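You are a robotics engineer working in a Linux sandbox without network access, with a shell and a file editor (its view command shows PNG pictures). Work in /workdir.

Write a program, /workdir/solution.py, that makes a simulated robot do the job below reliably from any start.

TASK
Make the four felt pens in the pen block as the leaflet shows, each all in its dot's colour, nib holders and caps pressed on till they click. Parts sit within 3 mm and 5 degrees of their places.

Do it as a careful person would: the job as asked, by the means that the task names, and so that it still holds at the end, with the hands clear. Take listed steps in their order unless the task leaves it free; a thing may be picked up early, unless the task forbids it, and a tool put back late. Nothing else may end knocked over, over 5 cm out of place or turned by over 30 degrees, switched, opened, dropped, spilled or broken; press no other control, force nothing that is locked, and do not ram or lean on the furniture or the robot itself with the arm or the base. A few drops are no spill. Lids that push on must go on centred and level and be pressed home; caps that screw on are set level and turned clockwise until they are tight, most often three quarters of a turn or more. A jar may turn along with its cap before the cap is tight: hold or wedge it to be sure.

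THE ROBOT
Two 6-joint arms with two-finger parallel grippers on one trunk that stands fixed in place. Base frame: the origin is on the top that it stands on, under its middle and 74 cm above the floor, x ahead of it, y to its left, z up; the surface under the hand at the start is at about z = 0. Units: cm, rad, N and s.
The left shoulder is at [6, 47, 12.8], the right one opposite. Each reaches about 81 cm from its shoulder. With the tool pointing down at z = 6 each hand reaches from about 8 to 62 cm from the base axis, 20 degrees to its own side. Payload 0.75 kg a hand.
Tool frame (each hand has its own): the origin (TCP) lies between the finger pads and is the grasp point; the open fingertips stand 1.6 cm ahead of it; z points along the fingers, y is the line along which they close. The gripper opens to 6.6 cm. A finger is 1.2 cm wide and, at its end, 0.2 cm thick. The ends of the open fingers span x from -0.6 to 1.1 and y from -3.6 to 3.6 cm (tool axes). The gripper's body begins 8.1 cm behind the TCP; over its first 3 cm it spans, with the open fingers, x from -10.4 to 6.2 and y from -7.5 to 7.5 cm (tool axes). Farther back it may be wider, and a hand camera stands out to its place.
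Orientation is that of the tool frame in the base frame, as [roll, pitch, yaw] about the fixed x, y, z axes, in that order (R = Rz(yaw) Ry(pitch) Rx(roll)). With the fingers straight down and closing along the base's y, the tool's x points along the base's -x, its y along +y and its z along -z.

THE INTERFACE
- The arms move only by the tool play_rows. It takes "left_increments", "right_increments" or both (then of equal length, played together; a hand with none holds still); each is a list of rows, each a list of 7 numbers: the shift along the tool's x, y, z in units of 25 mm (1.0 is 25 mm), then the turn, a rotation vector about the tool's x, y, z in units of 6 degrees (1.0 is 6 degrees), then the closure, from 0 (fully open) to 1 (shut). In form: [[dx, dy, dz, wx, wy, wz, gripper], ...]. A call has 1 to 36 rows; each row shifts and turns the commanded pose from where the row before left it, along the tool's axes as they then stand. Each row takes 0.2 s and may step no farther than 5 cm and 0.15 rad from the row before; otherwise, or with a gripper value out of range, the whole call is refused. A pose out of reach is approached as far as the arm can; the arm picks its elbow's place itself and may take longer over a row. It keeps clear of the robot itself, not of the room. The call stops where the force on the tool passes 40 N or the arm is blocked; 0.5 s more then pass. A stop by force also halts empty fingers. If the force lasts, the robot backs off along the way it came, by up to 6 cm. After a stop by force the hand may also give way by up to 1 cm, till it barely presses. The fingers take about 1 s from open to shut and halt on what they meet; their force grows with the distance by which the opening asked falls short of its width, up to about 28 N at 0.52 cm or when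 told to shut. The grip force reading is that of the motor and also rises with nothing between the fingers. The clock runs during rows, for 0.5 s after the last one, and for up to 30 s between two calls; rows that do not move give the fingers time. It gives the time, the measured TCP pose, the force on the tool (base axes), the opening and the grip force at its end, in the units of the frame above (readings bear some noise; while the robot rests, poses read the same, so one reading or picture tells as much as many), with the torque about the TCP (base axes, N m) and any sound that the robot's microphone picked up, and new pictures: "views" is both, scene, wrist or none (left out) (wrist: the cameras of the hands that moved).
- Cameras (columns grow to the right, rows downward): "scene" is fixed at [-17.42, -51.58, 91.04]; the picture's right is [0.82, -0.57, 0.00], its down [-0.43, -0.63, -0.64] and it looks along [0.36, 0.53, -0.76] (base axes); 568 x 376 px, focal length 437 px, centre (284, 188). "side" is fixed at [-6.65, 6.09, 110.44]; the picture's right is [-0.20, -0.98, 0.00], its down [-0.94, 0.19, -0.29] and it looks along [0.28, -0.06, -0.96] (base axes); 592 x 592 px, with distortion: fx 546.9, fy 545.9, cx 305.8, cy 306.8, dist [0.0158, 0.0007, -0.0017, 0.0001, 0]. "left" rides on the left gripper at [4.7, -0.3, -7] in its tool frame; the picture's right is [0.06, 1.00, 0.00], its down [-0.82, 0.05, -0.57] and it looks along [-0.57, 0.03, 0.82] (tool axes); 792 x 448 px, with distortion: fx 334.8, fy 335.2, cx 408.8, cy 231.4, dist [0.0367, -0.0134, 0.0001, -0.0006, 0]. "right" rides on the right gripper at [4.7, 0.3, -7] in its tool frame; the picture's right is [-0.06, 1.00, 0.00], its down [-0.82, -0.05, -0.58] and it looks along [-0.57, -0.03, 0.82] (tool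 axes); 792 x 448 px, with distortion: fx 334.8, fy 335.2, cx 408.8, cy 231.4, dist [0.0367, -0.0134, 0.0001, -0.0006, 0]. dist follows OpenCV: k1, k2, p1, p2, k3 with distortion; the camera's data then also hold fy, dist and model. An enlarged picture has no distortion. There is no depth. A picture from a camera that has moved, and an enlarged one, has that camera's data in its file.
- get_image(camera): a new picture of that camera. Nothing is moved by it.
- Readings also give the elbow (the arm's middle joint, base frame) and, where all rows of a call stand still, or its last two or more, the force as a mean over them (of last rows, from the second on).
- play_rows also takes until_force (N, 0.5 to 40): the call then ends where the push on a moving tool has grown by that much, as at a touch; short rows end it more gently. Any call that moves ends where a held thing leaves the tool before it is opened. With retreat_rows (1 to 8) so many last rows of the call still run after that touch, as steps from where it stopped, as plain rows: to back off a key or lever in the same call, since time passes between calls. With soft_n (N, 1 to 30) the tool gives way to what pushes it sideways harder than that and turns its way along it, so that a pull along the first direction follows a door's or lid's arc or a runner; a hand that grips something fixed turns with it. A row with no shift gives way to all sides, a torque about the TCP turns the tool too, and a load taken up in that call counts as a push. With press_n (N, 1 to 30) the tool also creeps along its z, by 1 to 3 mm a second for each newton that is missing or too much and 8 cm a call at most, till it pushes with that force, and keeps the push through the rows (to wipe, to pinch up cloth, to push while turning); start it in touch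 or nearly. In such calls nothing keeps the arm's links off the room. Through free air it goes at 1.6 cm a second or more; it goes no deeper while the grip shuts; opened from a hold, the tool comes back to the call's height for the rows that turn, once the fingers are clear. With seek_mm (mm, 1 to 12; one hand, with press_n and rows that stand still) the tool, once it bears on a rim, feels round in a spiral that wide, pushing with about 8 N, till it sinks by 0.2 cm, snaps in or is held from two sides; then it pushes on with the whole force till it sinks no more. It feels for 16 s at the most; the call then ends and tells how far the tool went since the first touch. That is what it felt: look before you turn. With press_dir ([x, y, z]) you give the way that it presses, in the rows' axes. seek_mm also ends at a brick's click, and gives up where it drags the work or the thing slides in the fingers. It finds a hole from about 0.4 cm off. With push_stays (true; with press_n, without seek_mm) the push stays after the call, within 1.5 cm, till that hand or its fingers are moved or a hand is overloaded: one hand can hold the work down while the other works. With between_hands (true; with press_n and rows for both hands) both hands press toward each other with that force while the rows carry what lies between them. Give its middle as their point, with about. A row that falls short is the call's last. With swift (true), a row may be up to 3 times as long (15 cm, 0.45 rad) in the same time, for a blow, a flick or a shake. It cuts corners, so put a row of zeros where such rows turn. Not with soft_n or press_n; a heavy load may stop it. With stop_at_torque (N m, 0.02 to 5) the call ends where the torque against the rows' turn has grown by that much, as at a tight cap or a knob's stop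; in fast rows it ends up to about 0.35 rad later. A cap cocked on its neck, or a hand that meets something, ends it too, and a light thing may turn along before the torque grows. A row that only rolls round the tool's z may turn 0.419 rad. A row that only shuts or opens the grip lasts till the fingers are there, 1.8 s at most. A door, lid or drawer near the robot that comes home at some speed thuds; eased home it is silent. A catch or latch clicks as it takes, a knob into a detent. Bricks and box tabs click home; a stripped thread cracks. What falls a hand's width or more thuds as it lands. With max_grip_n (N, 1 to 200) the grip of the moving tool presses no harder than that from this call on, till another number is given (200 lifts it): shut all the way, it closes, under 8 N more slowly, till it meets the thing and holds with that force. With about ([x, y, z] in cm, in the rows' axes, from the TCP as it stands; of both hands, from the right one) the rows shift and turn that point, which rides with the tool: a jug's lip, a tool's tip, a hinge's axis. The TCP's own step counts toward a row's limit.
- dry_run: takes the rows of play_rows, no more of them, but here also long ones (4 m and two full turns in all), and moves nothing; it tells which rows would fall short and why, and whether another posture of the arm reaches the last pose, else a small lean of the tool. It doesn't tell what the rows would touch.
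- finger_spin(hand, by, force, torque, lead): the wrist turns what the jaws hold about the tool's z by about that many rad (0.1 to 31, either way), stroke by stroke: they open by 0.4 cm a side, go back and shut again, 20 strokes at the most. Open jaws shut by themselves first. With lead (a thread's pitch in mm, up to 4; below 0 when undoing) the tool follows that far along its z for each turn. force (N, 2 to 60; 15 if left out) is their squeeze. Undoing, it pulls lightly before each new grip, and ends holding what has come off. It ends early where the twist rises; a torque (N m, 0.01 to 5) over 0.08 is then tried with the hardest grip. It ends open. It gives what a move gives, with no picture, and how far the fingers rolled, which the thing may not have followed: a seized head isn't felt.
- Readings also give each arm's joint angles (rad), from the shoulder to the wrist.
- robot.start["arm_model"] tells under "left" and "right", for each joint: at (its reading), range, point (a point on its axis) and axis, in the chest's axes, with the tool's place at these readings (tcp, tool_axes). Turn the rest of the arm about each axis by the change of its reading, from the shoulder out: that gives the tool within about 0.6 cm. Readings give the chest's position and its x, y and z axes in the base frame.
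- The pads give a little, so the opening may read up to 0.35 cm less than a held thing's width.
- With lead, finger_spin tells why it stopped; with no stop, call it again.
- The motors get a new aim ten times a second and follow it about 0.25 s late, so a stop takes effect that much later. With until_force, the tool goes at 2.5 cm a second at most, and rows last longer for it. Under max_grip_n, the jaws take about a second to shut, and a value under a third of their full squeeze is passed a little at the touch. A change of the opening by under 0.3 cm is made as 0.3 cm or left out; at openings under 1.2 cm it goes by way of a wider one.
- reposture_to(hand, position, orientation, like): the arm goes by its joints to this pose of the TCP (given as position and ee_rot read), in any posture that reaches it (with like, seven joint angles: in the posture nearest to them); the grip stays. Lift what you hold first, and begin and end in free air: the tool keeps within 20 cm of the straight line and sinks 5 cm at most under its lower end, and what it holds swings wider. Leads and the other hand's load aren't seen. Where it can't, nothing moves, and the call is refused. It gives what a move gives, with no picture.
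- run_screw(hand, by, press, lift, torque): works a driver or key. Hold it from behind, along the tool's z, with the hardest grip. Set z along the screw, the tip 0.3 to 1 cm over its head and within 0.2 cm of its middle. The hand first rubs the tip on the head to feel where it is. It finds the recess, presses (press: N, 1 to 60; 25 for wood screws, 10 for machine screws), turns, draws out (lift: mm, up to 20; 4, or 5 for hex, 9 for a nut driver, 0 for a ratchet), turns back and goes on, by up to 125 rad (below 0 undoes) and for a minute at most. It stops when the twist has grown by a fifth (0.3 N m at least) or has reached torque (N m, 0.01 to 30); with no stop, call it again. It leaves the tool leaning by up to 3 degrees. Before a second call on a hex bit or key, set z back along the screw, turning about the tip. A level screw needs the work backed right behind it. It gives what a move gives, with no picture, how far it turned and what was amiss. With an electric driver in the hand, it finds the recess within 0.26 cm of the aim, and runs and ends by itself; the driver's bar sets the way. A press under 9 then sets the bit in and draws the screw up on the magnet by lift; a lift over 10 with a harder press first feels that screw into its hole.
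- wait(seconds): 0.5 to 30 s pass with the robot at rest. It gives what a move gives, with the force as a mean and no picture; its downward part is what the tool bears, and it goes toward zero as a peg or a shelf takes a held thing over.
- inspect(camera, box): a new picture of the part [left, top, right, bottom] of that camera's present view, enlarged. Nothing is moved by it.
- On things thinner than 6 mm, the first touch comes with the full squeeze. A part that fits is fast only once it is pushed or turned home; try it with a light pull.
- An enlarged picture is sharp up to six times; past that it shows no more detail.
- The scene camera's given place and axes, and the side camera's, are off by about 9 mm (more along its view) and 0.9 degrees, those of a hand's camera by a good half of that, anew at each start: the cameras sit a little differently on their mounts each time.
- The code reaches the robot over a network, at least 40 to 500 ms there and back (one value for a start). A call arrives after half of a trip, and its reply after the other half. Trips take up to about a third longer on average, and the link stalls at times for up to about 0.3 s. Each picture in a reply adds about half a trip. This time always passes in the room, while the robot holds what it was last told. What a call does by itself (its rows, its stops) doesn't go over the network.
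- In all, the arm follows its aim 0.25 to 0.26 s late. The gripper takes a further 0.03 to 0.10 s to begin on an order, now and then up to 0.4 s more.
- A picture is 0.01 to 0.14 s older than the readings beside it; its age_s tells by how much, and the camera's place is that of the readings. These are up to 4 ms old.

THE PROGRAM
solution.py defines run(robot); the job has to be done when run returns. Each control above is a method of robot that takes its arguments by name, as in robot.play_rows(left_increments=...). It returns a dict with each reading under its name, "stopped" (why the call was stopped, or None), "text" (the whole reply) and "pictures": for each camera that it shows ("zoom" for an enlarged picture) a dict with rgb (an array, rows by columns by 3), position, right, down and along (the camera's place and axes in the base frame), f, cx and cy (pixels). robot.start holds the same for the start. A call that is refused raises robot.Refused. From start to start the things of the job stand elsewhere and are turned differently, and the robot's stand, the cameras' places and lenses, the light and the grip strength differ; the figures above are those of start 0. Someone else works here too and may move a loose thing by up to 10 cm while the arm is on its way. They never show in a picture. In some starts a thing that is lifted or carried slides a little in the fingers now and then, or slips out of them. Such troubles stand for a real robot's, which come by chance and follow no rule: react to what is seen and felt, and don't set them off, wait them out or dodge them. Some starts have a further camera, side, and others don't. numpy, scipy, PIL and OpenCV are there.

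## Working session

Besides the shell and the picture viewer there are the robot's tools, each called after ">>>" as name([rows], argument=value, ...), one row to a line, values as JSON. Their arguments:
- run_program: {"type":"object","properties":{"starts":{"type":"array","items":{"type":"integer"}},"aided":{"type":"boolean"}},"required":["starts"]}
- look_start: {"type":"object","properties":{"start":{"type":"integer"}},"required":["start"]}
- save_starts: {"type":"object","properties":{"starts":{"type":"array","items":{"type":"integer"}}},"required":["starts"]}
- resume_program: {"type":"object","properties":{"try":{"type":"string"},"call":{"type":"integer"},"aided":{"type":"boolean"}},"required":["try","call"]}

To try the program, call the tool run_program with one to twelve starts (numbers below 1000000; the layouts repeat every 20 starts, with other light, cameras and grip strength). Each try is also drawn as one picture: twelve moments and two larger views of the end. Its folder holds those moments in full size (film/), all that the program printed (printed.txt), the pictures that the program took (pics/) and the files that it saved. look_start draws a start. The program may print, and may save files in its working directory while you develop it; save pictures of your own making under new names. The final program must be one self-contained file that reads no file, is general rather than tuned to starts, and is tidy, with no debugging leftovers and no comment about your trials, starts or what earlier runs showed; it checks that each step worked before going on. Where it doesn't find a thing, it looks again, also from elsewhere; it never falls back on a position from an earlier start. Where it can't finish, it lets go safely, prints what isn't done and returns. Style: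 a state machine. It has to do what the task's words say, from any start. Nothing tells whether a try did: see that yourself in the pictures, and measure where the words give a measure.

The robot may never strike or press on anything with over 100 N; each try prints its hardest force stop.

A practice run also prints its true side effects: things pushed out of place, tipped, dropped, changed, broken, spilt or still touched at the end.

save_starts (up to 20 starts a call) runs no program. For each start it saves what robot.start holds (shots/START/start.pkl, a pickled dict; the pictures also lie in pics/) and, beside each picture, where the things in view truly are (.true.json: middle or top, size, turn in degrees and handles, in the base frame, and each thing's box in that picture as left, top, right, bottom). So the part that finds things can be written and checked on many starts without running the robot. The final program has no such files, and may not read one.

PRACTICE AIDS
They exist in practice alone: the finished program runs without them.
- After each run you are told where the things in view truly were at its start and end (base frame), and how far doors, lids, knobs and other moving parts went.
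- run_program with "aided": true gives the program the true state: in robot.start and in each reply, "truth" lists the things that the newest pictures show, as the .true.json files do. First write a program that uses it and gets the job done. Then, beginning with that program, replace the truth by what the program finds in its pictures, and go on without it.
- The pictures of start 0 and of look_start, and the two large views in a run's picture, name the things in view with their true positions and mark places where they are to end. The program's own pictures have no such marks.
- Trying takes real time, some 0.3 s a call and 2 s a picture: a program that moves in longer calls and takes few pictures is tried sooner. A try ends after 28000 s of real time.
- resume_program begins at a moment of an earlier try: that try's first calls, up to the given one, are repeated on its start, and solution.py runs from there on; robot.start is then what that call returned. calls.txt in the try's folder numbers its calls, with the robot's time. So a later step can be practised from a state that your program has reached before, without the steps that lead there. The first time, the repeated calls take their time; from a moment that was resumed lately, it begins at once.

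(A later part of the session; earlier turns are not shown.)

>>> run_program(starts=[60,61,62,63,64,65,66,68,69,73,78,91])

```text
start 60: the program ran to its end; ended at 1111 s after 571 calls; force stops 0; side effects: none; picture: runs/027_start60/film.png
truly, at the start (base frame, cm): red pen barrel middle [30.2, 34.3, 5.3], turned -82.0 degrees; red ink core middle [22.6, 38.3, 5.7], turned -82.0 degrees; yellow pen barrel middle [28.8, 44.2, 5.3], turned -82.0 degrees; yellow ink core middle [23.9, 28.4, 5.7], turned -82.0 degrees; green pen barrel middle [30.9, 29.4, 5.3], turned -82.0 degrees; green ink core middle [21.9, 43.3, 5.7], turned -82.0 degrees; blue pen barrel middle [29.5, 39.3, 5.3], turned -82.0 degrees; blue ink core middle [23.3, 33.4, 5.7], turned -82.0 degrees; red nib holder middle [35.1, -10.6, 0.9], turned 151.0 degrees; red jumbo cap middle [15.3, -13.4, 1.1], turned 97.0 degrees; yellow nib holder middle [23.8, -22.9, 1.6], turned 100.0 degrees; yellow jumbo cap middle [32.6, -33.9, 1.8], turned 0.0 degrees; green nib holder middle [23.5, -30.5, 3.1], turned -90.0 degrees; green jumbo cap middle [30.5, -25.5, 2.8], turned -90.0 degrees; blue nib holder middle [33.6, 10.3, 0.8], turned 147.0 degrees; blue jumbo cap middle [37.6, -18.1, 1.1], turned 57.0 degrees
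truly, at the end (base frame, cm): red pen barrel middle [27.4, 11.7, 5.5], turned 17.0 degrees; red ink core middle [27.4, 11.7, 6.3], turned 4.0 degrees; yellow pen barrel middle [27.4, 6.9, 5.5], turned -2.0 degrees; yellow ink core middle [27.4, 6.9, 6.3], turned 17.0 degrees; green pen barrel middle [27.5, 2.1, 5.5], turned 38.0 degrees; green ink core middle [27.4, 2.2, 6.3], turned -25.0 degrees; blue pen barrel middle [27.4, -2.6, 5.5], turned -13.0 degrees; blue ink core middle [27.4, -2.6, 6.3], turned -9.0 degrees; red nib holder middle [27.4, 11.7, 11.3], turned 42.0 degrees; red jumbo cap middle [27.4, 11.7, 12.6], turned -97.0 degrees; yellow nib holder middle [27.4, 6.9, 11.3], turned -74.0 degrees; yellow jumbo cap middle [27.4, 6.9, 12.6], turned -106.0 degrees; green nib holder middle [27.4, 2.1, 11.2], turned 170.0 degrees; green jumbo cap middle [27.4, 2.1, 12.6], turned 171.0 degrees; blue nib holder middle [27.4, -2.6, 11.3], turned -25.0 degrees; blue jumbo cap middle [27.4, -2.7, 12.6], turned -51.0 degrees
All four pens are made.

start 61: the program ran to its end; ended at 1031 s after 544 calls; force stops 0; side effects: none; picture: runs/027_start61/film.png
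truly, at the start (base frame, cm): red pen barrel middle [30.7, 30.0, 5.3], turned -86.0 degrees; red ink core middle [23.3, 34.5, 5.7], turned -86.0 degrees; yellow pen barrel middle [29.9, 40.0, 5.3], turned -86.0 degrees; yellow ink core middle [24.1, 24.5, 5.7], turned -86.0 degrees; green pen barrel middle [31.0, 25.0, 5.3], turned -86.0 degrees; green ink core middle [22.9, 39.5, 5.7], turned -86.0 degrees; blue pen barrel middle [30.3, 35.0, 5.3], turned -86.0 degrees; blue ink core middle [23.7, 29.5, 5.7], turned -86.0 degrees; red nib holder middle [25.7, -20.6, 0.8], turned -68.0 degrees; red jumbo cap middle [29.1, -23.3, 1.8], turned -90.0 degrees; yellow nib holder middle [24.8, -30.1, 3.1], turned -91.0 degrees; yellow jumbo cap middle [31.8, -35.2, 2.8], turned -91.0 degrees; green nib holder middle [24.8, -35.1, 3.1], turned -91.0 degrees; green jumbo cap middle [31.5, -27.2, 1.8], turned 39.0 degrees; blue nib holder middle [36.2, -44.7, 0.8], turned 16.0 degrees; blue jumbo cap middle [27.7, -42.9, 1.8], turned 111.0 degrees
truly, at the end (base frame, cm): red pen barrel middle [27.4, 6.7, 5.5], turned 25.0 degrees; red ink core middle [27.4, 6.7, 6.3], turned 121.0 degrees; yellow pen barrel middle [27.4, 1.9, 5.5], turned 8.0 degrees; yellow ink core middle [27.4, 2.0, 6.3], turned 127.0 degrees; green pen barrel middle [27.4, -2.9, 5.5], turned 64.0 degrees; green ink core middle [27.4, -2.8, 6.3], turned -26.0 degrees; blue pen barrel middle [27.4, -7.6, 5.5], turned 64.0 degrees; blue ink core middle [27.4, -7.6, 6.3], turned 95.0 degrees; red nib holder middle [27.4, 6.7, 11.2], turned -5.0 degrees; red jumbo cap middle [27.4, 6.7, 12.6], turned -62.0 degrees; yellow nib holder middle [27.4, 1.9, 11.3], turned 159.0 degrees; yellow jumbo cap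 middle [27.4, 1.9, 12.6], turned 179.0 degrees; green nib holder middle [27.4, -2.9, 11.3], turned 169.0 degrees; green jumbo cap middle [27.4, -2.9, 12.6], turned -10.0 degrees; blue nib holder middle [27.4, -7.7, 11.3], turned -25.0 degrees; blue jumbo cap middle [27.4, -7.7, 12.6], turned -48.0 degrees
Setback: the green cap is not where it was.
All four pens are made.

start 62: the program ran to its end; ended at 883 s after 500 calls; force stops 0; side effects: none; picture: runs/027_start62/film.png
truly, at the start (base frame, cm): red pen barrel middle [29.9, 28.6, 5.3], turned -91.0 degrees; red ink core middle [22.9, 33.6, 5.7], turned -91.0 degrees; yellow pen barrel middle [30.0, 38.6, 5.3], turned -91.0 degrees; yellow ink core middle [22.8, 23.6, 5.7], turned -91.0 degrees; green pen barrel middle [29.8, 23.6, 5.3], turned -91.0 degrees; green ink core middle [23.0, 38.6, 5.7], turned -91.0 degrees; blue pen barrel middle [29.9, 33.6, 5.3], turned -91.0 degrees; blue ink core middle [22.9, 28.6, 5.7], turned -91.0 degrees; red nib holder middle [17.0, -20.2, 0.8], turned -5.0 degrees; red jumbo cap middle [40.8, -41.2, 1.1], turned 64.0 degrees; yellow nib holder middle [23.5, -30.5, 3.1], turned -90.0 degrees; yellow jumbo cap middle [30.5, -35.5, 2.8], turned -90.0 degrees; green nib holder middle [26.3, -37.8, 1.6], turned 76.0 degrees; green jumbo cap middle [30.5, -30.5, 2.8], turned -90.0 degrees; blue nib holder middle [30.0, -42.3, 1.6], turned -156.0 degrees; blue jumbo cap middle [37.2, -16.6, 1.1], turned 55.0 degrees
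truly, at the end (base frame, cm): red pen barrel middle [27.4, 6.7, 5.5], turned 18.0 degrees; red ink core middle [27.4, 6.8, 6.3], turned -1.0 degrees; yellow pen barrel middle [27.4, 1.9, 5.5], turned -3.0 degrees; yellow ink core middle [27.4, 1.9, 6.3], turned 5.0 degrees; green pen barrel middle [27.4, -2.9, 5.5], turned 71.0 degrees; green ink core middle [27.4, -2.9, 6.3], turned -32.0 degrees; blue pen barrel middle [27.4, -7.7, 5.5], turned 65.0 degrees; blue ink core middle [27.4, -7.6, 6.3], turned 94.0 degrees; red nib holder middle [27.4, 6.8, 11.3], turned -55.0 degrees; red jumbo cap middle [27.4, 6.8, 12.6], turned -90.0 degrees; yellow nib holder middle [27.4, 1.9, 11.3], turned 160.0 degrees; yellow jumbo cap middle [27.4, 1.9, 12.6], turned 130.0 degrees; green nib holder middle [27.4, -2.9, 11.3], turned -15.0 degrees; green jumbo cap middle [27.4, -2.9, 12.6], turned 136.0 degrees; blue nib holder middle [27.4, -7.7, 11.3], turned -65.0 degrees; blue jumbo cap middle [27.4, -7.7, 12.6], turned -49.0 degrees
All four pens are made.

start 63: the program ran to its end; ended at 1125 s after 540 calls; force stops 0; side effects: none; picture: runs/027_start63/film.png
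truly, at the start (base frame, cm): red pen barrel middle [29.7, 35.5, 5.3], turned -83.0 degrees; red ink core middle [22.1, 39.6, 5.7], turned -83.0 degrees; yellow pen barrel middle [28.5, 45.4, 5.3], turned -83.0 degrees; yellow ink core middle [23.3, 29.7, 5.7], turned -83.0 degrees; green pen barrel middle [30.3, 30.5, 5.3], turned -83.0 degrees; green ink core middle [21.6, 44.6, 5.7], turned -83.0 degrees; blue pen barrel middle [29.1, 40.5, 5.3], turned -83.0 degrees; blue ink core middle [22.7, 34.7, 5.7], turned -83.0 degrees; red nib holder middle [28.9, -40.3, 0.8], turned -56.0 degrees; red jumbo cap middle [33.7, -10.5, 1.1], turned 155.0 degrees; yellow nib holder middle [23.5, -25.5, 3.1], turned -90.0 degrees; yellow jumbo cap middle [30.5, -30.5, 2.8], turned -90.0 degrees; green nib holder middle [23.5, -30.5, 3.1], turned -90.0 degrees; green jumbo cap middle [27.2, -24.8, 1.9], turned 159.0 degrees; blue nib holder middle [37.8, -17.8, 0.9], turned -135.0 degrees; blue jumbo cap middle [41.1, -36.3, 1.1], turned -17.0 degrees
truly, at the end (base frame, cm): red pen barrel middle [27.4, 11.7, 5.5], turned 11.0 degrees; red ink core middle [27.4, 11.7, 6.3], turned -21.0 degrees; yellow pen barrel middle [27.5, 6.9, 5.5], turned -13.0 degrees; yellow ink core middle [27.5, 7.0, 6.3], turned 6.0 degrees; green pen barrel middle [27.5, 2.1, 5.5], turned 47.0 degrees; green ink core middle [27.4, 2.1, 6.3], turned -25.0 degrees; blue pen barrel middle [27.4, -2.7, 5.5], turned 127.0 degrees; blue ink core middle [27.4, -2.7, 6.3], turned -24.0 degrees; red nib holder middle [27.4, 11.7, 11.3], turned 85.0 degrees; red jumbo cap middle [27.4, 11.7, 12.6], turned -61.0 degrees; yellow nib holder middle [27.5, 6.9, 11.3], turned -178.0 degrees; yellow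 jumbo cap middle [27.5, 6.9, 12.6], turned 150.0 degrees; green nib holder middle [27.5, 2.1, 11.3], turned 180.0 degrees; green jumbo cap middle [27.5, 2.1, 12.6], turned -104.0 degrees; blue nib holder middle [27.4, -2.7, 11.3], turned -61.0 degrees; blue jumbo cap middle [27.4, -2.6, 12.6], turned -77.0 degrees
All four pens are made.

start 64: the program ran to its end; ended at 975 s after 539 calls; force stops 0; side effects: none; picture: runs/027_start64/film.png
truly, at the start (base frame, cm): red pen barrel middle [33.9, 33.5, 5.3], turned -91.0 degrees; red ink core middle [27.0, 38.6, 5.7], turned -91.0 degrees; yellow pen barrel middle [34.0, 43.5, 5.3], turned -91.0 degrees; yellow ink core middle [26.8, 28.6, 5.7], turned -91.0 degrees; green pen barrel middle [33.8, 28.5, 5.3], turned -91.0 degrees; green ink core middle [27.0, 43.6, 5.7], turned -91.0 degrees; blue pen barrel middle [34.0, 38.5, 5.3], turned -91.0 degrees; blue ink core middle [26.9, 33.6, 5.7], turned -91.0 degrees; red nib holder middle [40.5, -13.2, 0.8], turned 1.0 degrees; red jumbo cap middle [37.1, -37.9, 1.8], turned 51.0 degrees; yellow nib holder middle [29.6, -33.0, 1.6], turned -46.0 degrees; yellow jumbo cap middle [36.4, -30.2, 2.8], turned -83.0 degrees; green nib holder middle [32.2, -22.3, 1.6], turned 56.0 degrees; green jumbo cap middle [35.8, -25.3, 2.8], turned -83.0 degrees; blue nib holder middle [27.9, -41.4, 0.8], turned -35.0 degrees; blue jumbo cap middle [41.0, -8.6, 1.1], turned -3.0 degrees
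truly, at the end (base frame, cm): red pen barrel middle [32.4, 11.7, 5.5], turned -2.0 degrees; red ink core middle [32.4, 11.7, 6.3], turned -28.0 degrees; yellow pen barrel middle [32.3, 6.9, 5.5], turned -20.0 degrees; yellow ink core middle [32.3, 6.9, 6.3], turned -43.0 degrees; green pen barrel middle [32.5, 2.1, 5.5], turned 40.0 degrees; green ink core middle [32.5, 2.2, 6.3], turned -15.0 degrees; blue pen barrel middle [32.3, -2.6, 5.5], turned 107.0 degrees; blue ink core middle [32.3, -2.7, 6.3], turned 109.0 degrees; red nib holder middle [32.4, 11.7, 11.3], turned 63.0 degrees; red jumbo cap middle [32.4, 11.7, 12.6], turned -69.0 degrees; yellow nib holder middle [32.4, 6.9, 11.3], turned -78.0 degrees; yellow jumbo cap middle [32.4, 6.9, 12.6], turned 176.0 degrees; green nib holder middle [32.5, 2.1, 11.3], turned -105.0 degrees; green jumbo cap middle [32.5, 2.1, 12.6], turned 146.0 degrees; blue nib holder middle [32.3, -2.6, 11.3], turned -15.0 degrees; blue jumbo cap middle [32.3, -2.7, 12.6], turned -85.0 degrees
All four pens are made.

start 65: the program ran to its end; ended at 858 s after 501 calls; force stops 0; side effects: none; picture: runs/027_start65/film.png
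truly, at the start (base frame, cm): red pen barrel middle [34.5, 18.3, 5.3], turned -90.0 degrees; red ink core middle [27.4, 23.2, 5.7], turned -90.0 degrees; yellow pen barrel middle [34.4, 28.3, 5.3], turned -90.0 degrees; yellow ink core middle [27.5, 13.2, 5.7], turned -90.0 degrees; green pen barrel middle [34.5, 13.3, 5.3], turned -90.0 degrees; green ink core middle [27.4, 28.2, 5.7], turned -90.0 degrees; blue pen barrel middle [34.4, 23.3, 5.3], turned -90.0 degrees; blue ink core middle [27.5, 18.2, 5.7], turned -90.0 degrees; red nib holder middle [33.0, -34.0, 1.6], turned 88.0 degrees; red jumbo cap middle [21.6, -38.7, 1.1], turned -168.0 degrees; yellow nib holder middle [28.3, -42.0, 3.1], turned -101.0 degrees; yellow jumbo cap middle [34.2, -48.3, 2.8], turned -101.0 degrees; green nib holder middle [27.3, -46.9, 3.1], turned -101.0 degrees; green jumbo cap middle [35.1, -43.4, 2.8], turned -101.0 degrees; blue nib holder middle [39.8, -29.8, 0.8], turned -73.0 degrees; blue jumbo cap middle [19.0, -28.0, 1.1], turned 106.0 degrees
truly, at the end (base frame, cm): red pen barrel middle [32.4, -3.2, 5.5], turned -109.0 degrees; red ink core middle [32.4, -3.2, 6.3], turned 121.0 degrees; yellow pen barrel middle [32.4, -8.1, 5.5], turned 108.0 degrees; yellow ink core middle [32.5, -8.1, 6.3], turned -102.0 degrees; green pen barrel middle [32.5, -12.9, 5.5], turned 135.0 degrees; green ink core middle [32.5, -12.9, 6.3], turned -62.0 degrees; blue pen barrel middle [32.4, -17.7, 5.5], turned 10.0 degrees; blue ink core middle [32.4, -17.7, 6.3], turned -50.0 degrees; red nib holder middle [32.4, -3.2, 11.3], turned -88.0 degrees; red jumbo cap middle [32.4, -3.2, 12.6], turned 113.0 degrees; yellow nib holder middle [32.4, -8.1, 11.3], turned 48.0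 degrees; yellow jumbo cap middle [32.3, -8.2, 12.7], turned -11.0 degrees; green nib holder middle [32.5, -12.9, 11.3], turned 149.0 degrees; green jumbo cap middle [32.4, -12.9, 12.6], turned -52.0 degrees; blue nib holder middle [32.4, -17.7, 11.3], turned -64.0 degrees; blue jumbo cap middle [32.4, -17.7, 12.6], turned -70.0 degrees
All four pens are made.

start 66: the program ran to its end; ended at 1117 s after 569 calls; force stops 0; side effects: none; picture: runs/027_start66/film.png
truly, at the start (base frame, cm): red pen barrel middle [28.5, 29.4, 5.3], turned -92.0 degrees; red ink core middle [21.7, 34.7, 5.7], turned -92.0 degrees; yellow pen barrel middle [28.9, 39.4, 5.3], turned -92.0 degrees; yellow ink core middle [21.3, 24.7, 5.7], turned -92.0 degrees; green pen barrel middle [28.3, 24.4, 5.3], turned -92.0 degrees; green ink core middle [21.9, 39.7, 5.7], turned -92.0 degrees; blue pen barrel middle [28.7, 34.4, 5.3], turned -92.0 degrees; blue ink core middle [21.5, 29.7, 5.7], turned -92.0 degrees; red nib holder middle [31.5, -49.5, 0.9], turned 161.0 degrees; red jumbo cap middle [28.8, -14.5, 1.1], turned -55.0 degrees; yellow nib holder middle [23.1, -29.1, 3.1], turned -86.0 degrees; yellow jumbo cap middle [31.5, -31.3, 1.8], turned -18.0 degrees; green nib holder middle [23.5, -34.1, 3.1], turned -86.0 degrees; green jumbo cap middle [32.0, -26.7, 1.8], turned -10.0 degrees; blue nib holder middle [33.8, -40.3, 1.6], turned -157.0 degrees; blue jumbo cap middle [44.3, -23.7, 1.1], turned 80.0 degrees
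truly, at the end (base frame, cm): red pen barrel middle [27.4, 6.7, 5.5], turned -152.0 degrees; red ink core middle [27.4, 6.8, 6.3], turned 118.0 degrees; yellow pen barrel middle [27.4, 1.9, 5.5], turned -171.0 degrees; yellow ink core middle [27.4, 1.9, 6.3], turned 130.0 degrees; green pen barrel middle [27.5, -2.8, 5.5], turned 71.0 degrees; green ink core middle [27.5, -2.8, 6.3], turned -35.0 degrees; blue pen barrel middle [27.4, -7.7, 5.5], turned 57.0 degrees; blue ink core middle [27.4, -7.8, 6.3], turned 1.0 degrees; red nib holder middle [27.4, 6.7, 11.2], turned 34.0 degrees; red jumbo cap middle [27.4, 6.7, 12.6], turned -144.0 degrees; yellow nib holder middle [27.4, 1.9, 11.3], turned 114.0 degrees; yellow jumbo cap middle [27.4, 1.9, 12.6], turned -107.0 degrees; green nib holder middle [27.4, -2.8, 11.3], turned 134.0 degrees; green jumbo cap middle [27.4, -2.8, 12.6], turned -106.0 degrees; blue nib holder middle [27.4, -7.7, 11.3], turned -20.0 degrees; blue jumbo cap middle [27.4, -7.7, 12.6], turned -49.0 degrees
Setback: the red cap is not where it was.
All four pens are made.

start 68: the program ran to its end; ended at 1111 s after 555 calls; force stops 0; side effects: none; picture: runs/027_start68/film.png
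truly, at the start (base frame, cm): red pen barrel middle [35.6, 35.0, 5.3], turned -92.0 degrees; red ink core middle [28.8, 40.2, 5.7], turned -92.0 degrees; yellow pen barrel middle [36.0, 45.0, 5.3], turned -92.0 degrees; yellow ink core middle [28.4, 30.2, 5.7], turned -92.0 degrees; green pen barrel middle [35.4, 30.0, 5.3], turned -92.0 degrees; green ink core middle [29.0, 45.2, 5.7], turned -92.0 degrees; blue pen barrel middle [35.8, 40.0, 5.3], turned -92.0 degrees; blue ink core middle [28.6, 35.2, 5.7], turned -92.0 degrees; red nib holder middle [26.2, -40.8, 1.0], turned -158.0 degrees; red jumbo cap middle [38.1, -12.5, 1.1], turned 75.0 degrees; yellow nib holder middle [27.1, -23.8, 1.6], turned -86.0 degrees; yellow jumbo cap middle [31.4, -24.1, 1.8], turned 86.0 degrees; green nib holder middle [30.7, -31.3, 1.6], turned 178.0 degrees; green jumbo cap middle [37.2, -31.1, 1.8], turned -20.0 degrees; blue nib holder middle [44.8, -12.6, 0.8], turned -89.0 degrees; blue jumbo cap middle [28.1, -10.3, 1.1], turned 118.0 degrees
truly, at the end (base frame, cm): red pen barrel middle [32.4, 11.7, 5.5], turned -4.0 degrees; red ink core middle [32.4, 11.6, 6.3], turned -73.0 degrees; yellow pen barrel middle [32.4, 6.9, 5.5], turned -18.0 degrees; yellow ink core middle [32.4, 7.0, 6.3], turned -47.0 degrees; green pen barrel middle [32.4, 2.1, 5.5], turned 38.0 degrees; green ink core middle [32.4, 2.2, 6.3], turned -141.0 degrees; blue pen barrel middle [32.4, -2.6, 5.5], turned 105.0 degrees; blue ink core middle [32.5, -2.7, 6.3], turned 106.0 degrees; red nib holder middle [32.4, 11.7, 11.3], turned -114.0 degrees; red jumbo cap middle [32.4, 11.7, 12.6], turned 65.0 degrees; yellow nib holder middle [32.4, 6.9, 11.3], turned -76.0 degrees; yellow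 jumbo cap middle [32.4, 6.9, 12.6], turned -106.0 degrees; green nib holder middle [32.4, 2.1, 11.3], turned -106.0 degrees; green jumbo cap middle [32.4, 2.1, 12.6], turned -77.0 degrees; blue nib holder middle [32.4, -2.6, 11.3], turned -77.0 degrees; blue jumbo cap middle [32.4, -2.6, 12.6], turned -51.0 degrees
All four pens are made.

start 69: the program ran to its end; ended at 872 s after 514 calls; force stops 0; side effects: none; picture: runs/027_start69/film.png
truly, at the start (base frame, cm): red pen barrel middle [36.0, 34.6, 5.3], turned -69.0 degrees; red ink core middle [27.6, 36.7, 5.7], turned -69.0 degrees; yellow pen barrel middle [32.4, 43.9, 5.3], turned -69.0 degrees; yellow ink core middle [31.3, 27.4, 5.7], turned -69.0 degrees; green pen barrel middle [37.8, 29.9, 5.3], turned -69.0 degrees; green ink core middle [25.8, 41.4, 5.7], turned -69.0 degrees; blue pen barrel middle [34.2, 39.2, 5.3], turned -69.0 degrees; blue ink core middle [29.5, 32.0, 5.7], turned -69.0 degrees; red nib holder middle [33.4, -10.8, 0.8], turned -170.0 degrees; red jumbo cap middle [57.7, -40.3, 1.1], turned -93.0 degrees; yellow nib holder middle [31.5, -28.6, 1.6], turned 169.0 degrees; yellow jumbo cap middle [36.4, -33.6, 2.8], turned -87.0 degrees; green nib holder middle [26.8, -30.5, 1.6], turned -172.0 degrees; green jumbo cap middle [36.1, -28.6, 2.8], turned -87.0 degrees; blue nib holder middle [23.3, -42.1, 0.8], turned 140.0 degrees; blue jumbo cap middle [41.2, -4.6, 1.1], turned 40.0 degrees
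truly, at the end (base frame, cm): red pen barrel middle [32.4, 11.7, 5.5], turned -9.0 degrees; red ink core middle [32.3, 11.7, 6.3], turned -12.0 degrees; yellow pen barrel middle [32.4, 6.9, 5.5], turned 171.0 degrees; yellow ink core middle [32.4, 7.0, 6.3], turned 2.0 degrees; green pen barrel middle [32.4, 2.1, 5.5], turned 75.0 degrees; green ink core middle [32.3, 2.1, 6.3], turned -14.0 degrees; blue pen barrel middle [32.4, -2.7, 5.5], turned 92.0 degrees; blue ink core middle [32.3, -2.6, 6.3], turned 34.0 degrees; red nib holder middle [32.4, 11.7, 11.3], turned -65.0 degrees; red jumbo cap middle [32.4, 11.7, 12.6], turned -68.0 degrees; yellow nib holder middle [32.4, 6.9, 11.3], turned -67.0 degrees; yellow jumbo cap middle [32.4, 6.9, 12.6], turned -177.0 degrees; green nib holder middle [32.4, 2.1, 11.3], turned -106.0 degrees; green jumbo cap middle [32.4, 2.1, 12.6], turned 142.0 degrees; blue nib holder middle [32.4, -2.7, 11.3], turned 22.0 degrees; blue jumbo cap middle [32.4, -2.7, 12.6], turned -81.0 degrees
All four pens are made.

start 73: the program ran to its end; ended at 1152 s after 611 calls; force stops 0; side effects: none; picture: runs/027_start73/film.png
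truly, at the start (base frame, cm): red pen barrel middle [31.0, 29.2, 5.3], turned -82.0 degrees; red ink core middle [23.3, 33.1, 5.7], turned -82.0 degrees; yellow pen barrel middle [29.5, 39.1, 5.3], turned -82.0 degrees; yellow ink core middle [24.8, 23.2, 5.7], turned -82.0 degrees; green pen barrel middle [31.7, 24.2, 5.3], turned -82.0 degrees; green ink core middle [22.6, 38.0, 5.7], turned -82.0 degrees; blue pen barrel middle [30.3, 34.1, 5.3], turned -82.0 degrees; blue ink core middle [24.1, 28.2, 5.7], turned -82.0 degrees; red nib holder middle [28.7, -14.8, 0.8], turned -178.0 degrees; red jumbo cap middle [13.0, -13.4, 1.1], turned 36.0 degrees; yellow nib holder middle [25.0, -31.8, 3.1], turned -87.0 degrees; yellow jumbo cap middle [32.2, -36.5, 2.8], turned -87.0 degrees; green nib holder middle [25.3, -36.8, 3.1], turned -87.0 degrees; green jumbo cap middle [32.0, -31.5, 2.8], turned -87.0 degrees; blue nib holder middle [12.2, -22.3, 0.9], turned 62.0 degrees; blue jumbo cap middle [10.3, -19.8, 1.1], turned 59.0 degrees
truly, at the end (base frame, cm): red pen barrel middle [27.4, 6.6, 5.5], turned 169.0 degrees; red ink core middle [27.4, 6.6, 6.3], turned 35.0 degrees; yellow pen barrel middle [27.3, 1.9, 5.5], turned 47.0 degrees; yellow ink core middle [27.4, 1.9, 6.3], turned -73.0 degrees; green pen barrel middle [27.4, -2.9, 5.5], turned 87.0 degrees; green ink core middle [27.4, -2.9, 6.3], turned -32.0 degrees; blue pen barrel middle [27.4, -7.7, 5.5], turned 73.0 degrees; blue ink core middle [27.5, -7.6, 6.3], turned -16.0 degrees; red nib holder middle [27.4, 6.7, 11.3], turned 36.0 degrees; red jumbo cap middle [27.4, 6.7, 12.6], turned 84.0 degrees; yellow nib holder middle [27.3, 1.9, 11.3], turned 144.0 degrees; yellow jumbo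 cap middle [27.3, 1.9, 12.6], turned -166.0 degrees; green nib holder middle [27.4, -2.9, 11.3], turned -168.0 degrees; green jumbo cap middle [27.4, -2.9, 12.6], turned 140.0 degrees; blue nib holder middle [27.4, -7.7, 11.3], turned -30.0 degrees; blue jumbo cap middle [27.4, -7.7, 12.6], turned 135.0 degrees
All four pens are made.

start 78: the program ran to its end; ended at 1021 s after 535 calls; force stops 0; side effects: none; picture: runs/027_start78/film.png
truly, at the start (base frame, cm): red pen barrel middle [37.1, 27.0, 5.3], turned -62.0 degrees; red ink core middle [28.5, 28.1, 5.7], turned -62.0 degrees; yellow pen barrel middle [32.4, 35.8, 5.3], turned -62.0 degrees; yellow ink core middle [33.2, 19.3, 5.7], turned -62.0 degrees; green pen barrel middle [39.4, 22.6, 5.3], turned -62.0 degrees; green ink core middle [26.2, 32.5, 5.7], turned -62.0 degrees; blue pen barrel middle [34.7, 31.4, 5.3], turned -62.0 degrees; blue ink core middle [30.9, 23.7, 5.7], turned -62.0 degrees; red nib holder middle [45.5, -48.2, 0.8], turned -23.0 degrees; red jumbo cap middle [27.0, -54.8, 1.1], turned 115.0 degrees; yellow nib holder middle [29.1, -35.8, 3.1], turned -88.0 degrees; yellow jumbo cap middle [38.5, -41.7, 1.8], turned -51.0 degrees; green nib holder middle [33.1, -38.6, 1.6], turned -29.0 degrees; green jumbo cap middle [34.7, -33.0, 1.8], turned -56.0 degrees; blue nib holder middle [42.5, -21.0, 0.9], turned 146.0 degrees; blue jumbo cap middle [54.0, -31.3, 1.1], turned -150.0 degrees
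truly, at the end (base frame, cm): red pen barrel middle [32.4, 1.8, 5.5], turned 45.0 degrees; red ink core middle [32.5, 1.8, 6.3], turned 46.0 degrees; yellow pen barrel middle [32.4, -3.0, 5.5], turned 29.0 degrees; yellow ink core middle [32.4, -3.0, 6.3], turned -73.0 degrees; green pen barrel middle [32.4, -7.8, 5.5], turned -75.0 degrees; green ink core middle [32.4, -7.8, 6.3], turned 40.0 degrees; blue pen barrel middle [32.4, -12.7, 5.5], turned 18.0 degrees; blue ink core middle [32.4, -12.6, 6.3], turned 17.0 degrees; red nib holder middle [32.4, 1.8, 11.3], turned -24.0 degrees; red jumbo cap middle [32.4, 1.8, 12.6], turned -62.0 degrees; yellow nib holder middle [32.4, -3.1, 11.3], turned -21.0 degrees; yellow jumbo cap middle [32.4, -3.1, 12.6], turned -78.0 degrees; green nib holder middle [32.4, -7.9, 11.3], turned -75.0 degrees; green jumbo cap middle [32.4, -7.9, 12.6], turned -74.0 degrees; blue nib holder middle [32.4, -12.7, 11.3], turned -51.0 degrees; blue jumbo cap middle [32.4, -12.7, 12.6], turned -60.0 degrees
All four pens are made.

start 91: the program ran to its end; ended at 1145 s after 525 calls; force stops 0; side effects: none; picture: runs/027_start91/film.png
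truly, at the start (base frame, cm): red pen barrel middle [29.4, 25.0, 5.3], turned -92.0 degrees; red ink core middle [22.6, 30.3, 5.7], turned -92.0 degrees; yellow pen barrel middle [29.8, 35.0, 5.3], turned -92.0 degrees; yellow ink core middle [22.2, 20.3, 5.7], turned -92.0 degrees; green pen barrel middle [29.2, 20.1, 5.3], turned -92.0 degrees; green ink core middle [22.8, 35.3, 5.7], turned -92.0 degrees; blue pen barrel middle [29.6, 30.0, 5.3], turned -92.0 degrees; blue ink core middle [22.4, 25.3, 5.7], turned -92.0 degrees; red nib holder middle [38.6, -38.6, 0.8], turned -2.0 degrees; red jumbo cap middle [43.7, -28.7, 1.1], turned -175.0 degrees; yellow nib holder middle [27.5, -41.1, 1.6], turned 37.0 degrees; yellow jumbo cap middle [23.2, -32.7, 1.8], turned 37.0 degrees; green nib holder middle [22.2, -42.0, 1.6], turned -54.0 degrees; green jumbo cap middle [30.5, -35.5, 2.8], turned -90.0 degrees; blue nib holder middle [33.7, -53.3, 0.9], turned -23.0 degrees; blue jumbo cap middle [15.1, -20.2, 1.1], turned 164.0 degrees
truly, at the end (base frame, cm): red pen barrel middle [27.5, 1.7, 5.5], turned 38.0 degrees; red ink core middle [27.5, 1.8, 6.3], turned -49.0 degrees; yellow pen barrel middle [27.4, -3.1, 5.5], turned 28.0 degrees; yellow ink core middle [27.4, -3.0, 6.3], turned -4.0 degrees; green pen barrel middle [27.5, -7.9, 5.5], turned -15.0 degrees; green ink core middle [27.5, -7.8, 6.3], turned -23.0 degrees; blue pen barrel middle [27.4, -12.6, 5.5], turned -14.0 degrees; blue ink core middle [27.4, -12.6, 6.3], turned -37.0 degrees; red nib holder middle [27.5, 1.7, 11.2], turned -24.0 degrees; red jumbo cap middle [27.5, 1.7, 12.6], turned -106.0 degrees; yellow nib holder middle [27.4, -3.1, 11.3], turned -74.0 degrees; yellow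 jumbo cap middle [27.4, -3.1, 12.7], turned -106.0 degrees; green nib holder middle [27.5, -7.9, 11.3], turned -71.0 degrees; green jumbo cap middle [27.5, -7.9, 12.6], turned 169.0 degrees; blue nib holder middle [27.4, -12.6, 11.3], turned 9.0 degrees; blue jumbo cap middle [27.4, -12.6, 12.6], turned -42.0 degrees
All four pens are made.
```

```bash
cd /workdir; ls runs/027_start61 runs/027_start61/film; ls runs/027_start61/pics | tail -5; cat runs/027_start61/printed.txt; head -5 runs/027_start61/calls.txt; cat dev/pics.py
```

```text
runs/027_start61:
calls.txt
film
film.png
pics
printed.txt
solution.py

runs/027_start61/film:
00_0s.png
01_26s.png
02_82s.png
03_116s.png
04_192s.png
05_240s.png
06_341s.png
07_421s.png
08_581s.png
09_720s.png
10_938s.png
11_1031s.png
585_zoom.png
588_zoom.json
588_zoom.png
592_zoom.json
592_zoom.png
Setback: the green cap is not where it was.
All four pens are made.
1 4.1 s play_rows
2 5.1 s reposture_to
3 8.8 s play_rows
4 9.8 s reposture_to
5 14.0 s play_rows
import sys,glob,cv2,numpy as np
out=sys.argv[1];ims=[]
for a in sys.argv[2:]:
    run,ids=a.split(':')
    files=sorted(glob.glob(f'/workdir/runs/{run}/pics/*_zoom.png'),key=lambda f:int(f.split('/')[-1].split('_')[0]))
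    for i in ids.split(','):
        im=cv2.resize(cv2.imread(files[int(i)]),(528,299));cv2.putText(im,f'{run[-2:]} v{i}',(4,16),0,0.5,(0,255,255),1);ims.append(im)
while len(ims)%3: ims.append(0*ims[0])
cv2.imwrite(out,np.vstack([np.hstack(ims[i:i+3]) for i in range(0,len(ims),3)]))
```

View /workdir/runs/027_start61/film.png

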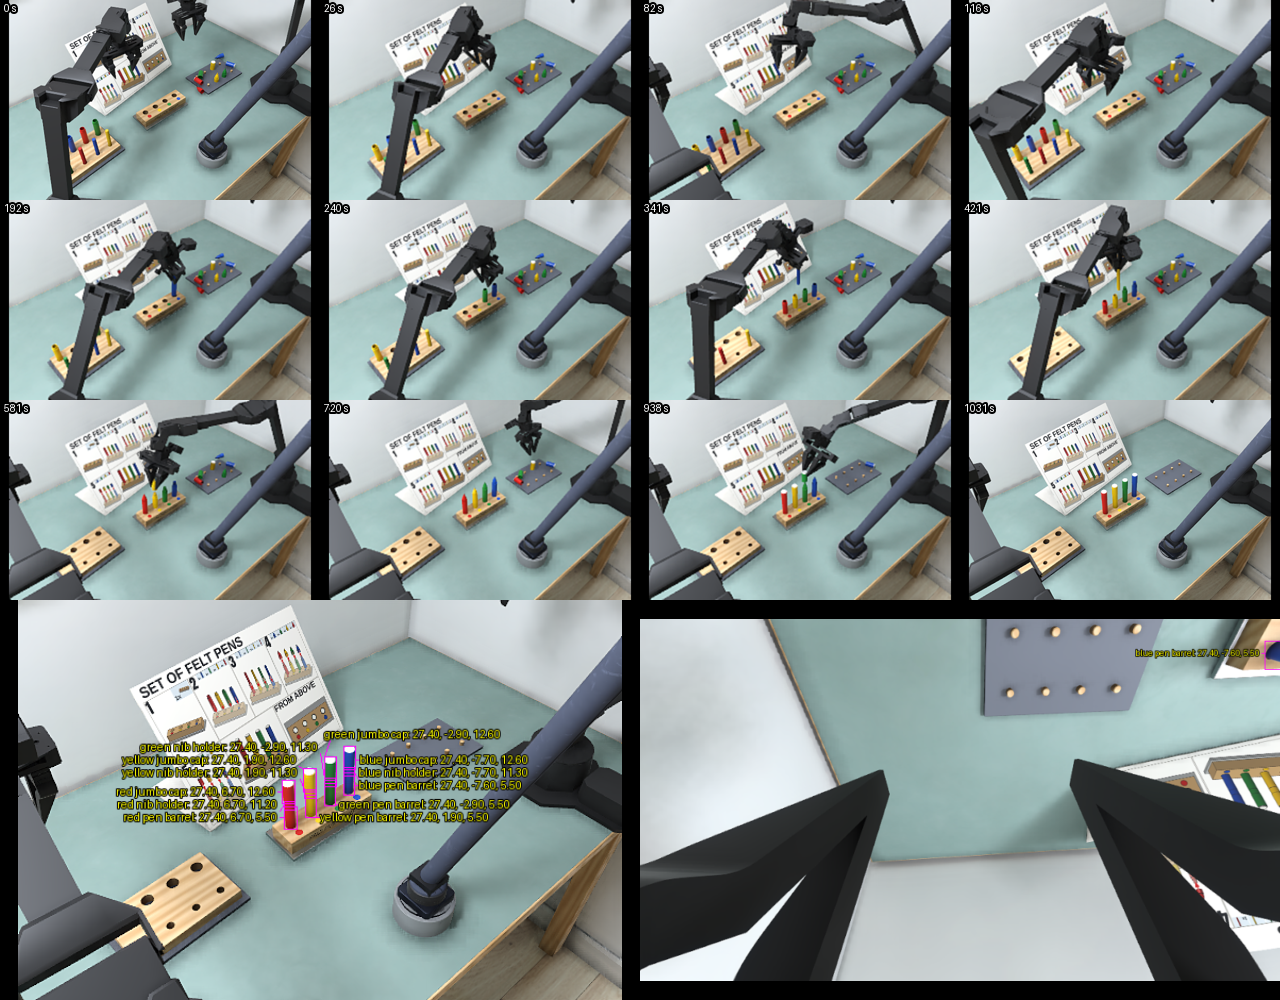

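```bash
cd /workdir; A=""; for s in 60 61 62 63 64 65 66 68 69 73 78 91; do A="$A 027_start$s:-1"; done; python3 dev/pics.py /tmp/ends.png $A; for s in 61 66; do echo == $s; ls runs/027_start$s/pics/*_zoom.png | wc -l; awk '{print $1,$2,$4}' runs/027_start$s/calls.txt | grep -n inspect | awk '{printf "%d:%s ", NR-1, $2}'; echo; done
```

```text
== 61
136
0:14.3 1:16.8 2:19.2 3:23.6 4:26.5 5:29.7 6:42.0 7:45.2 8:47.7 9:59.5 10:62.0 11:66.8 12:70.8 13:73.8 14:84.3 15:86.6 16:89.8 17:105.1 18:108.7 19:112.8 20:116.0 21:123.5 22:126.2 23:129.1 24:133.3 25:136.8 26:165.4 27:167.9 28:182.3 29:186.4 30:190.2 31:202.3 32:207.9 33:210.5 34:222.8 35:227.0 36:230.6 37:240.0 38:247.0 39:249.6 40:261.4 41:265.4 42:269.0 43:280.0 44:286.8 45:289.5 46:300.7 47:304.7 48:308.4 49:319.1 50:324.1 51:326.7 52:340.8 53:346.2 54:350.8 55:361.1 56:367.2 57:369.8 58:382.5 59:386.8 60:391.2 61:401.8 62:406.6 63:409.2 64:421.6 65:425.4 66:429.5 67:444.4 68:451.4 69:454.0 70:466.4 71:470.3 72:474.5 73:486.5 74:500.9 75:503.6 76:523.7 77:530.0 78:535.0 79:556.1 80:563.4 81:566.0 82:578.8 83:583.1 84:587.2 85:605.9 86:613.3 87:615.9 88:628.3 89:632.7 90:636.8 91:659.7 92:666.1 93:668.7 94:681.9 95:687.3 96:692.3 97:712.5 98:720.0 99:722.8 100:735.6 101:740.2 102:744.4 103:758.7 104:770.4 105:780.8 106:783.4 107:786.7 108:791.5 109:801.3 110:804.8 111:807.9 112:811.5 113:814.1 114:825.3 115:834.1 116:845.9 117:848.6 118:868.3 119:874.1 120:879.4 121:898.0 122:906.4 123:909.0 124:925.4 125:929.7 126:933.9 127:953.7 128:959.7 129:962.4 130:976.2 131:984.6 132:990.9 133:1003.7 134:1013.0 135:1023.2 
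== 66
142
0:13.9 1:16.6 2:19.4 3:23.1 4:27.6 5:30.8 6:39.0 7:42.8 8:45.7 9:55.2 10:57.7 11:62.4 12:66.1 13:69.1 14:79.0 15:82.3 16:85.2 17:99.2 18:102.7 19:106.8 20:109.9 21:117.4 22:120.1 23:123.0 24:127.0 25:130.3 26:163.6 27:166.1 28:179.9 29:183.9 30:187.4 31:203.4 32:208.9 33:211.5 34:224.0 35:228.1 36:231.6 37:244.2 38:250.8 39:253.4 40:263.9 41:267.9 42:271.7 43:280.7 44:286.0 45:288.6 46:298.2 47:302.3 48:305.9 49:315.5 50:321.2 51:323.7 52:335.1 53:340.0 54:344.7 55:357.5 56:363.7 57:366.2 58:378.9 59:383.0 60:387.7 61:398.2 62:403.0 63:405.6 64:418.6 65:422.4 66:426.4 67:441.2 68:448.2 69:450.8 70:463.3 71:467.2 72:471.3 73:482.0 74:494.8 75:497.4 76:510.6 77:514.5 78:518.5 79:536.6 80:545.7 81:548.3 82:560.5 83:564.9 84:569.1 85:587.3 86:596.6 87:599.2 88:612.8 89:619.2 90:624.1 91:645.1 92:674.0 93:676.5 94:684.2 95:710.8 96:713.6 97:729.5 98:735.9 99:740.6 100:758.6 101:770.3 102:780.5 103:783.6 104:787.0 105:791.7 106:801.1 107:805.2 108:808.3 109:811.9 110:814.4 111:825.6 112:834.4 113:845.5 114:848.1 115:865.7 116:870.6 117:874.9 118:889.5 119:898.8 120:901.4 121:915.9 122:921.0 123:925.9 124:940.1 125:949.2 126:951.8 127:967.6 128:972.7 129:977.3 130:991.5 131:1006.0 132:1008.6 133:1016.5 134:1041.4 135:1044.0 136:1060.5 137:1067.0 138:1071.8 139:1092.8 140:1099.3 141:1109.4 
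```

View /tmp/ends.png

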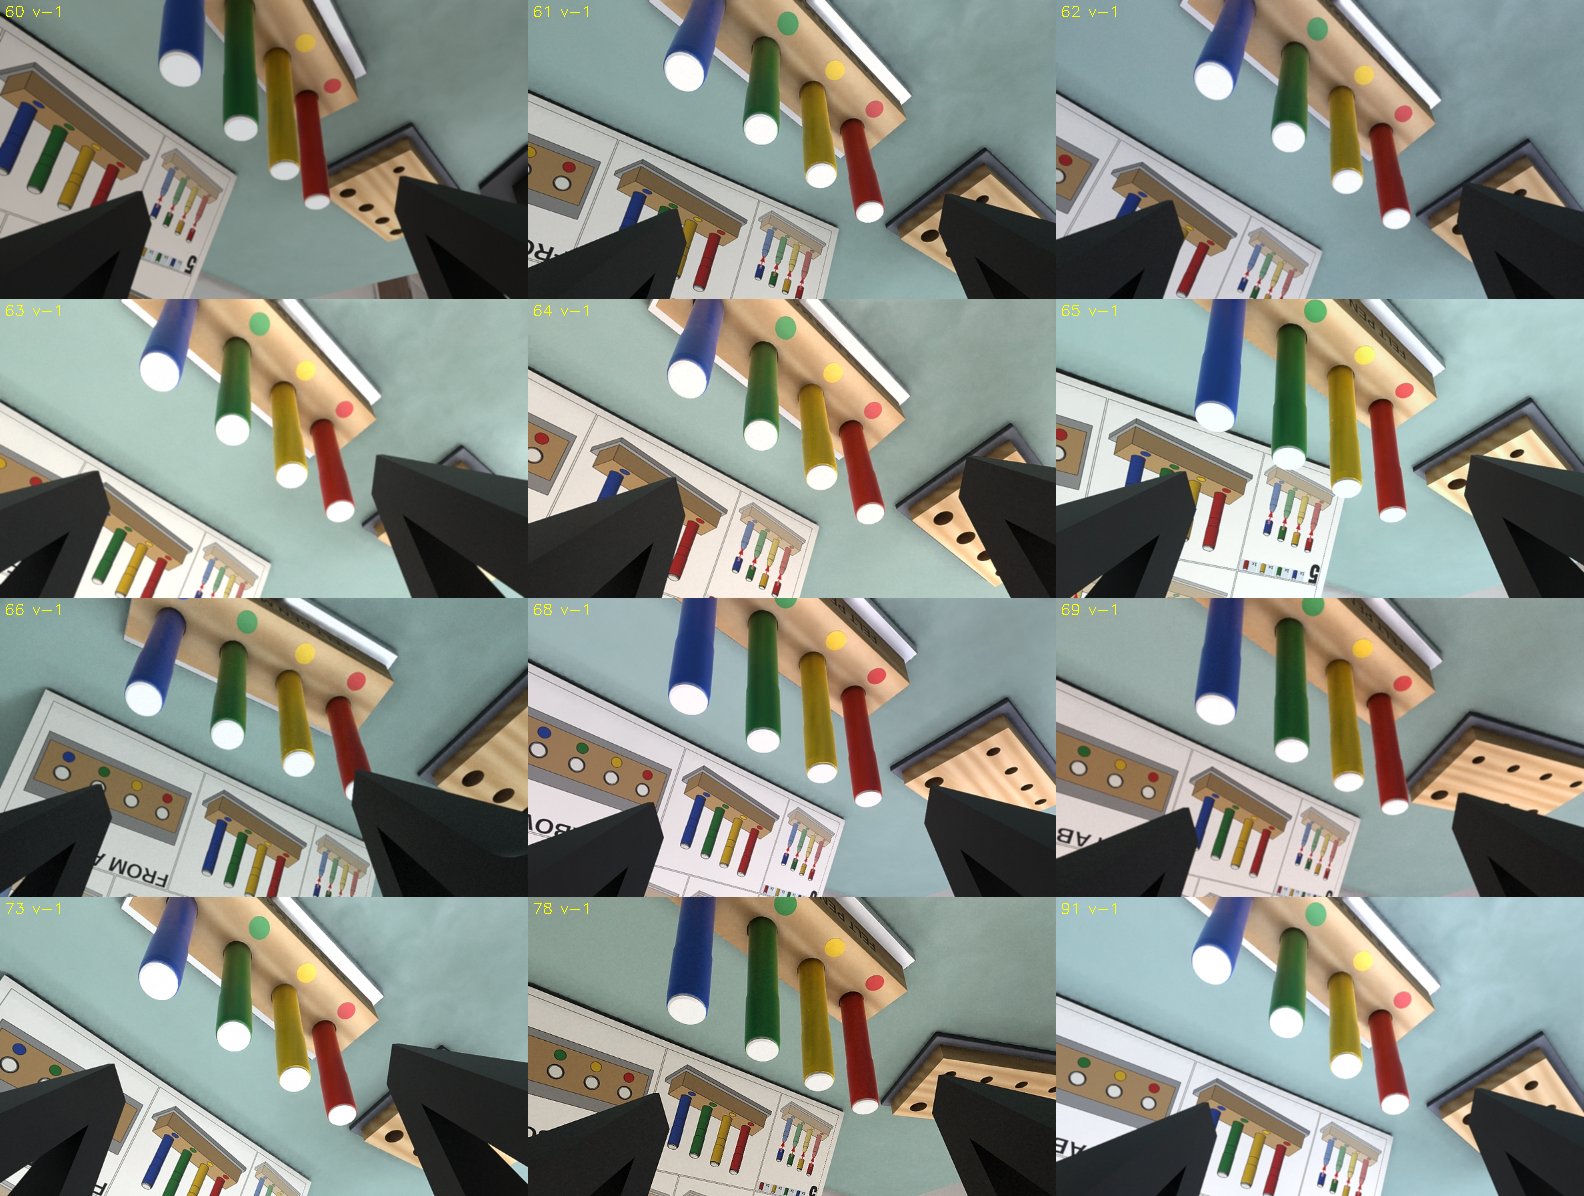

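```bash
cd /workdir; python3 dev/pics.py /tmp/sb.png 027_start61:23,98,104,111,122,123 027_start66:23,24,101,108,109,113
```

```text
(no output)
```

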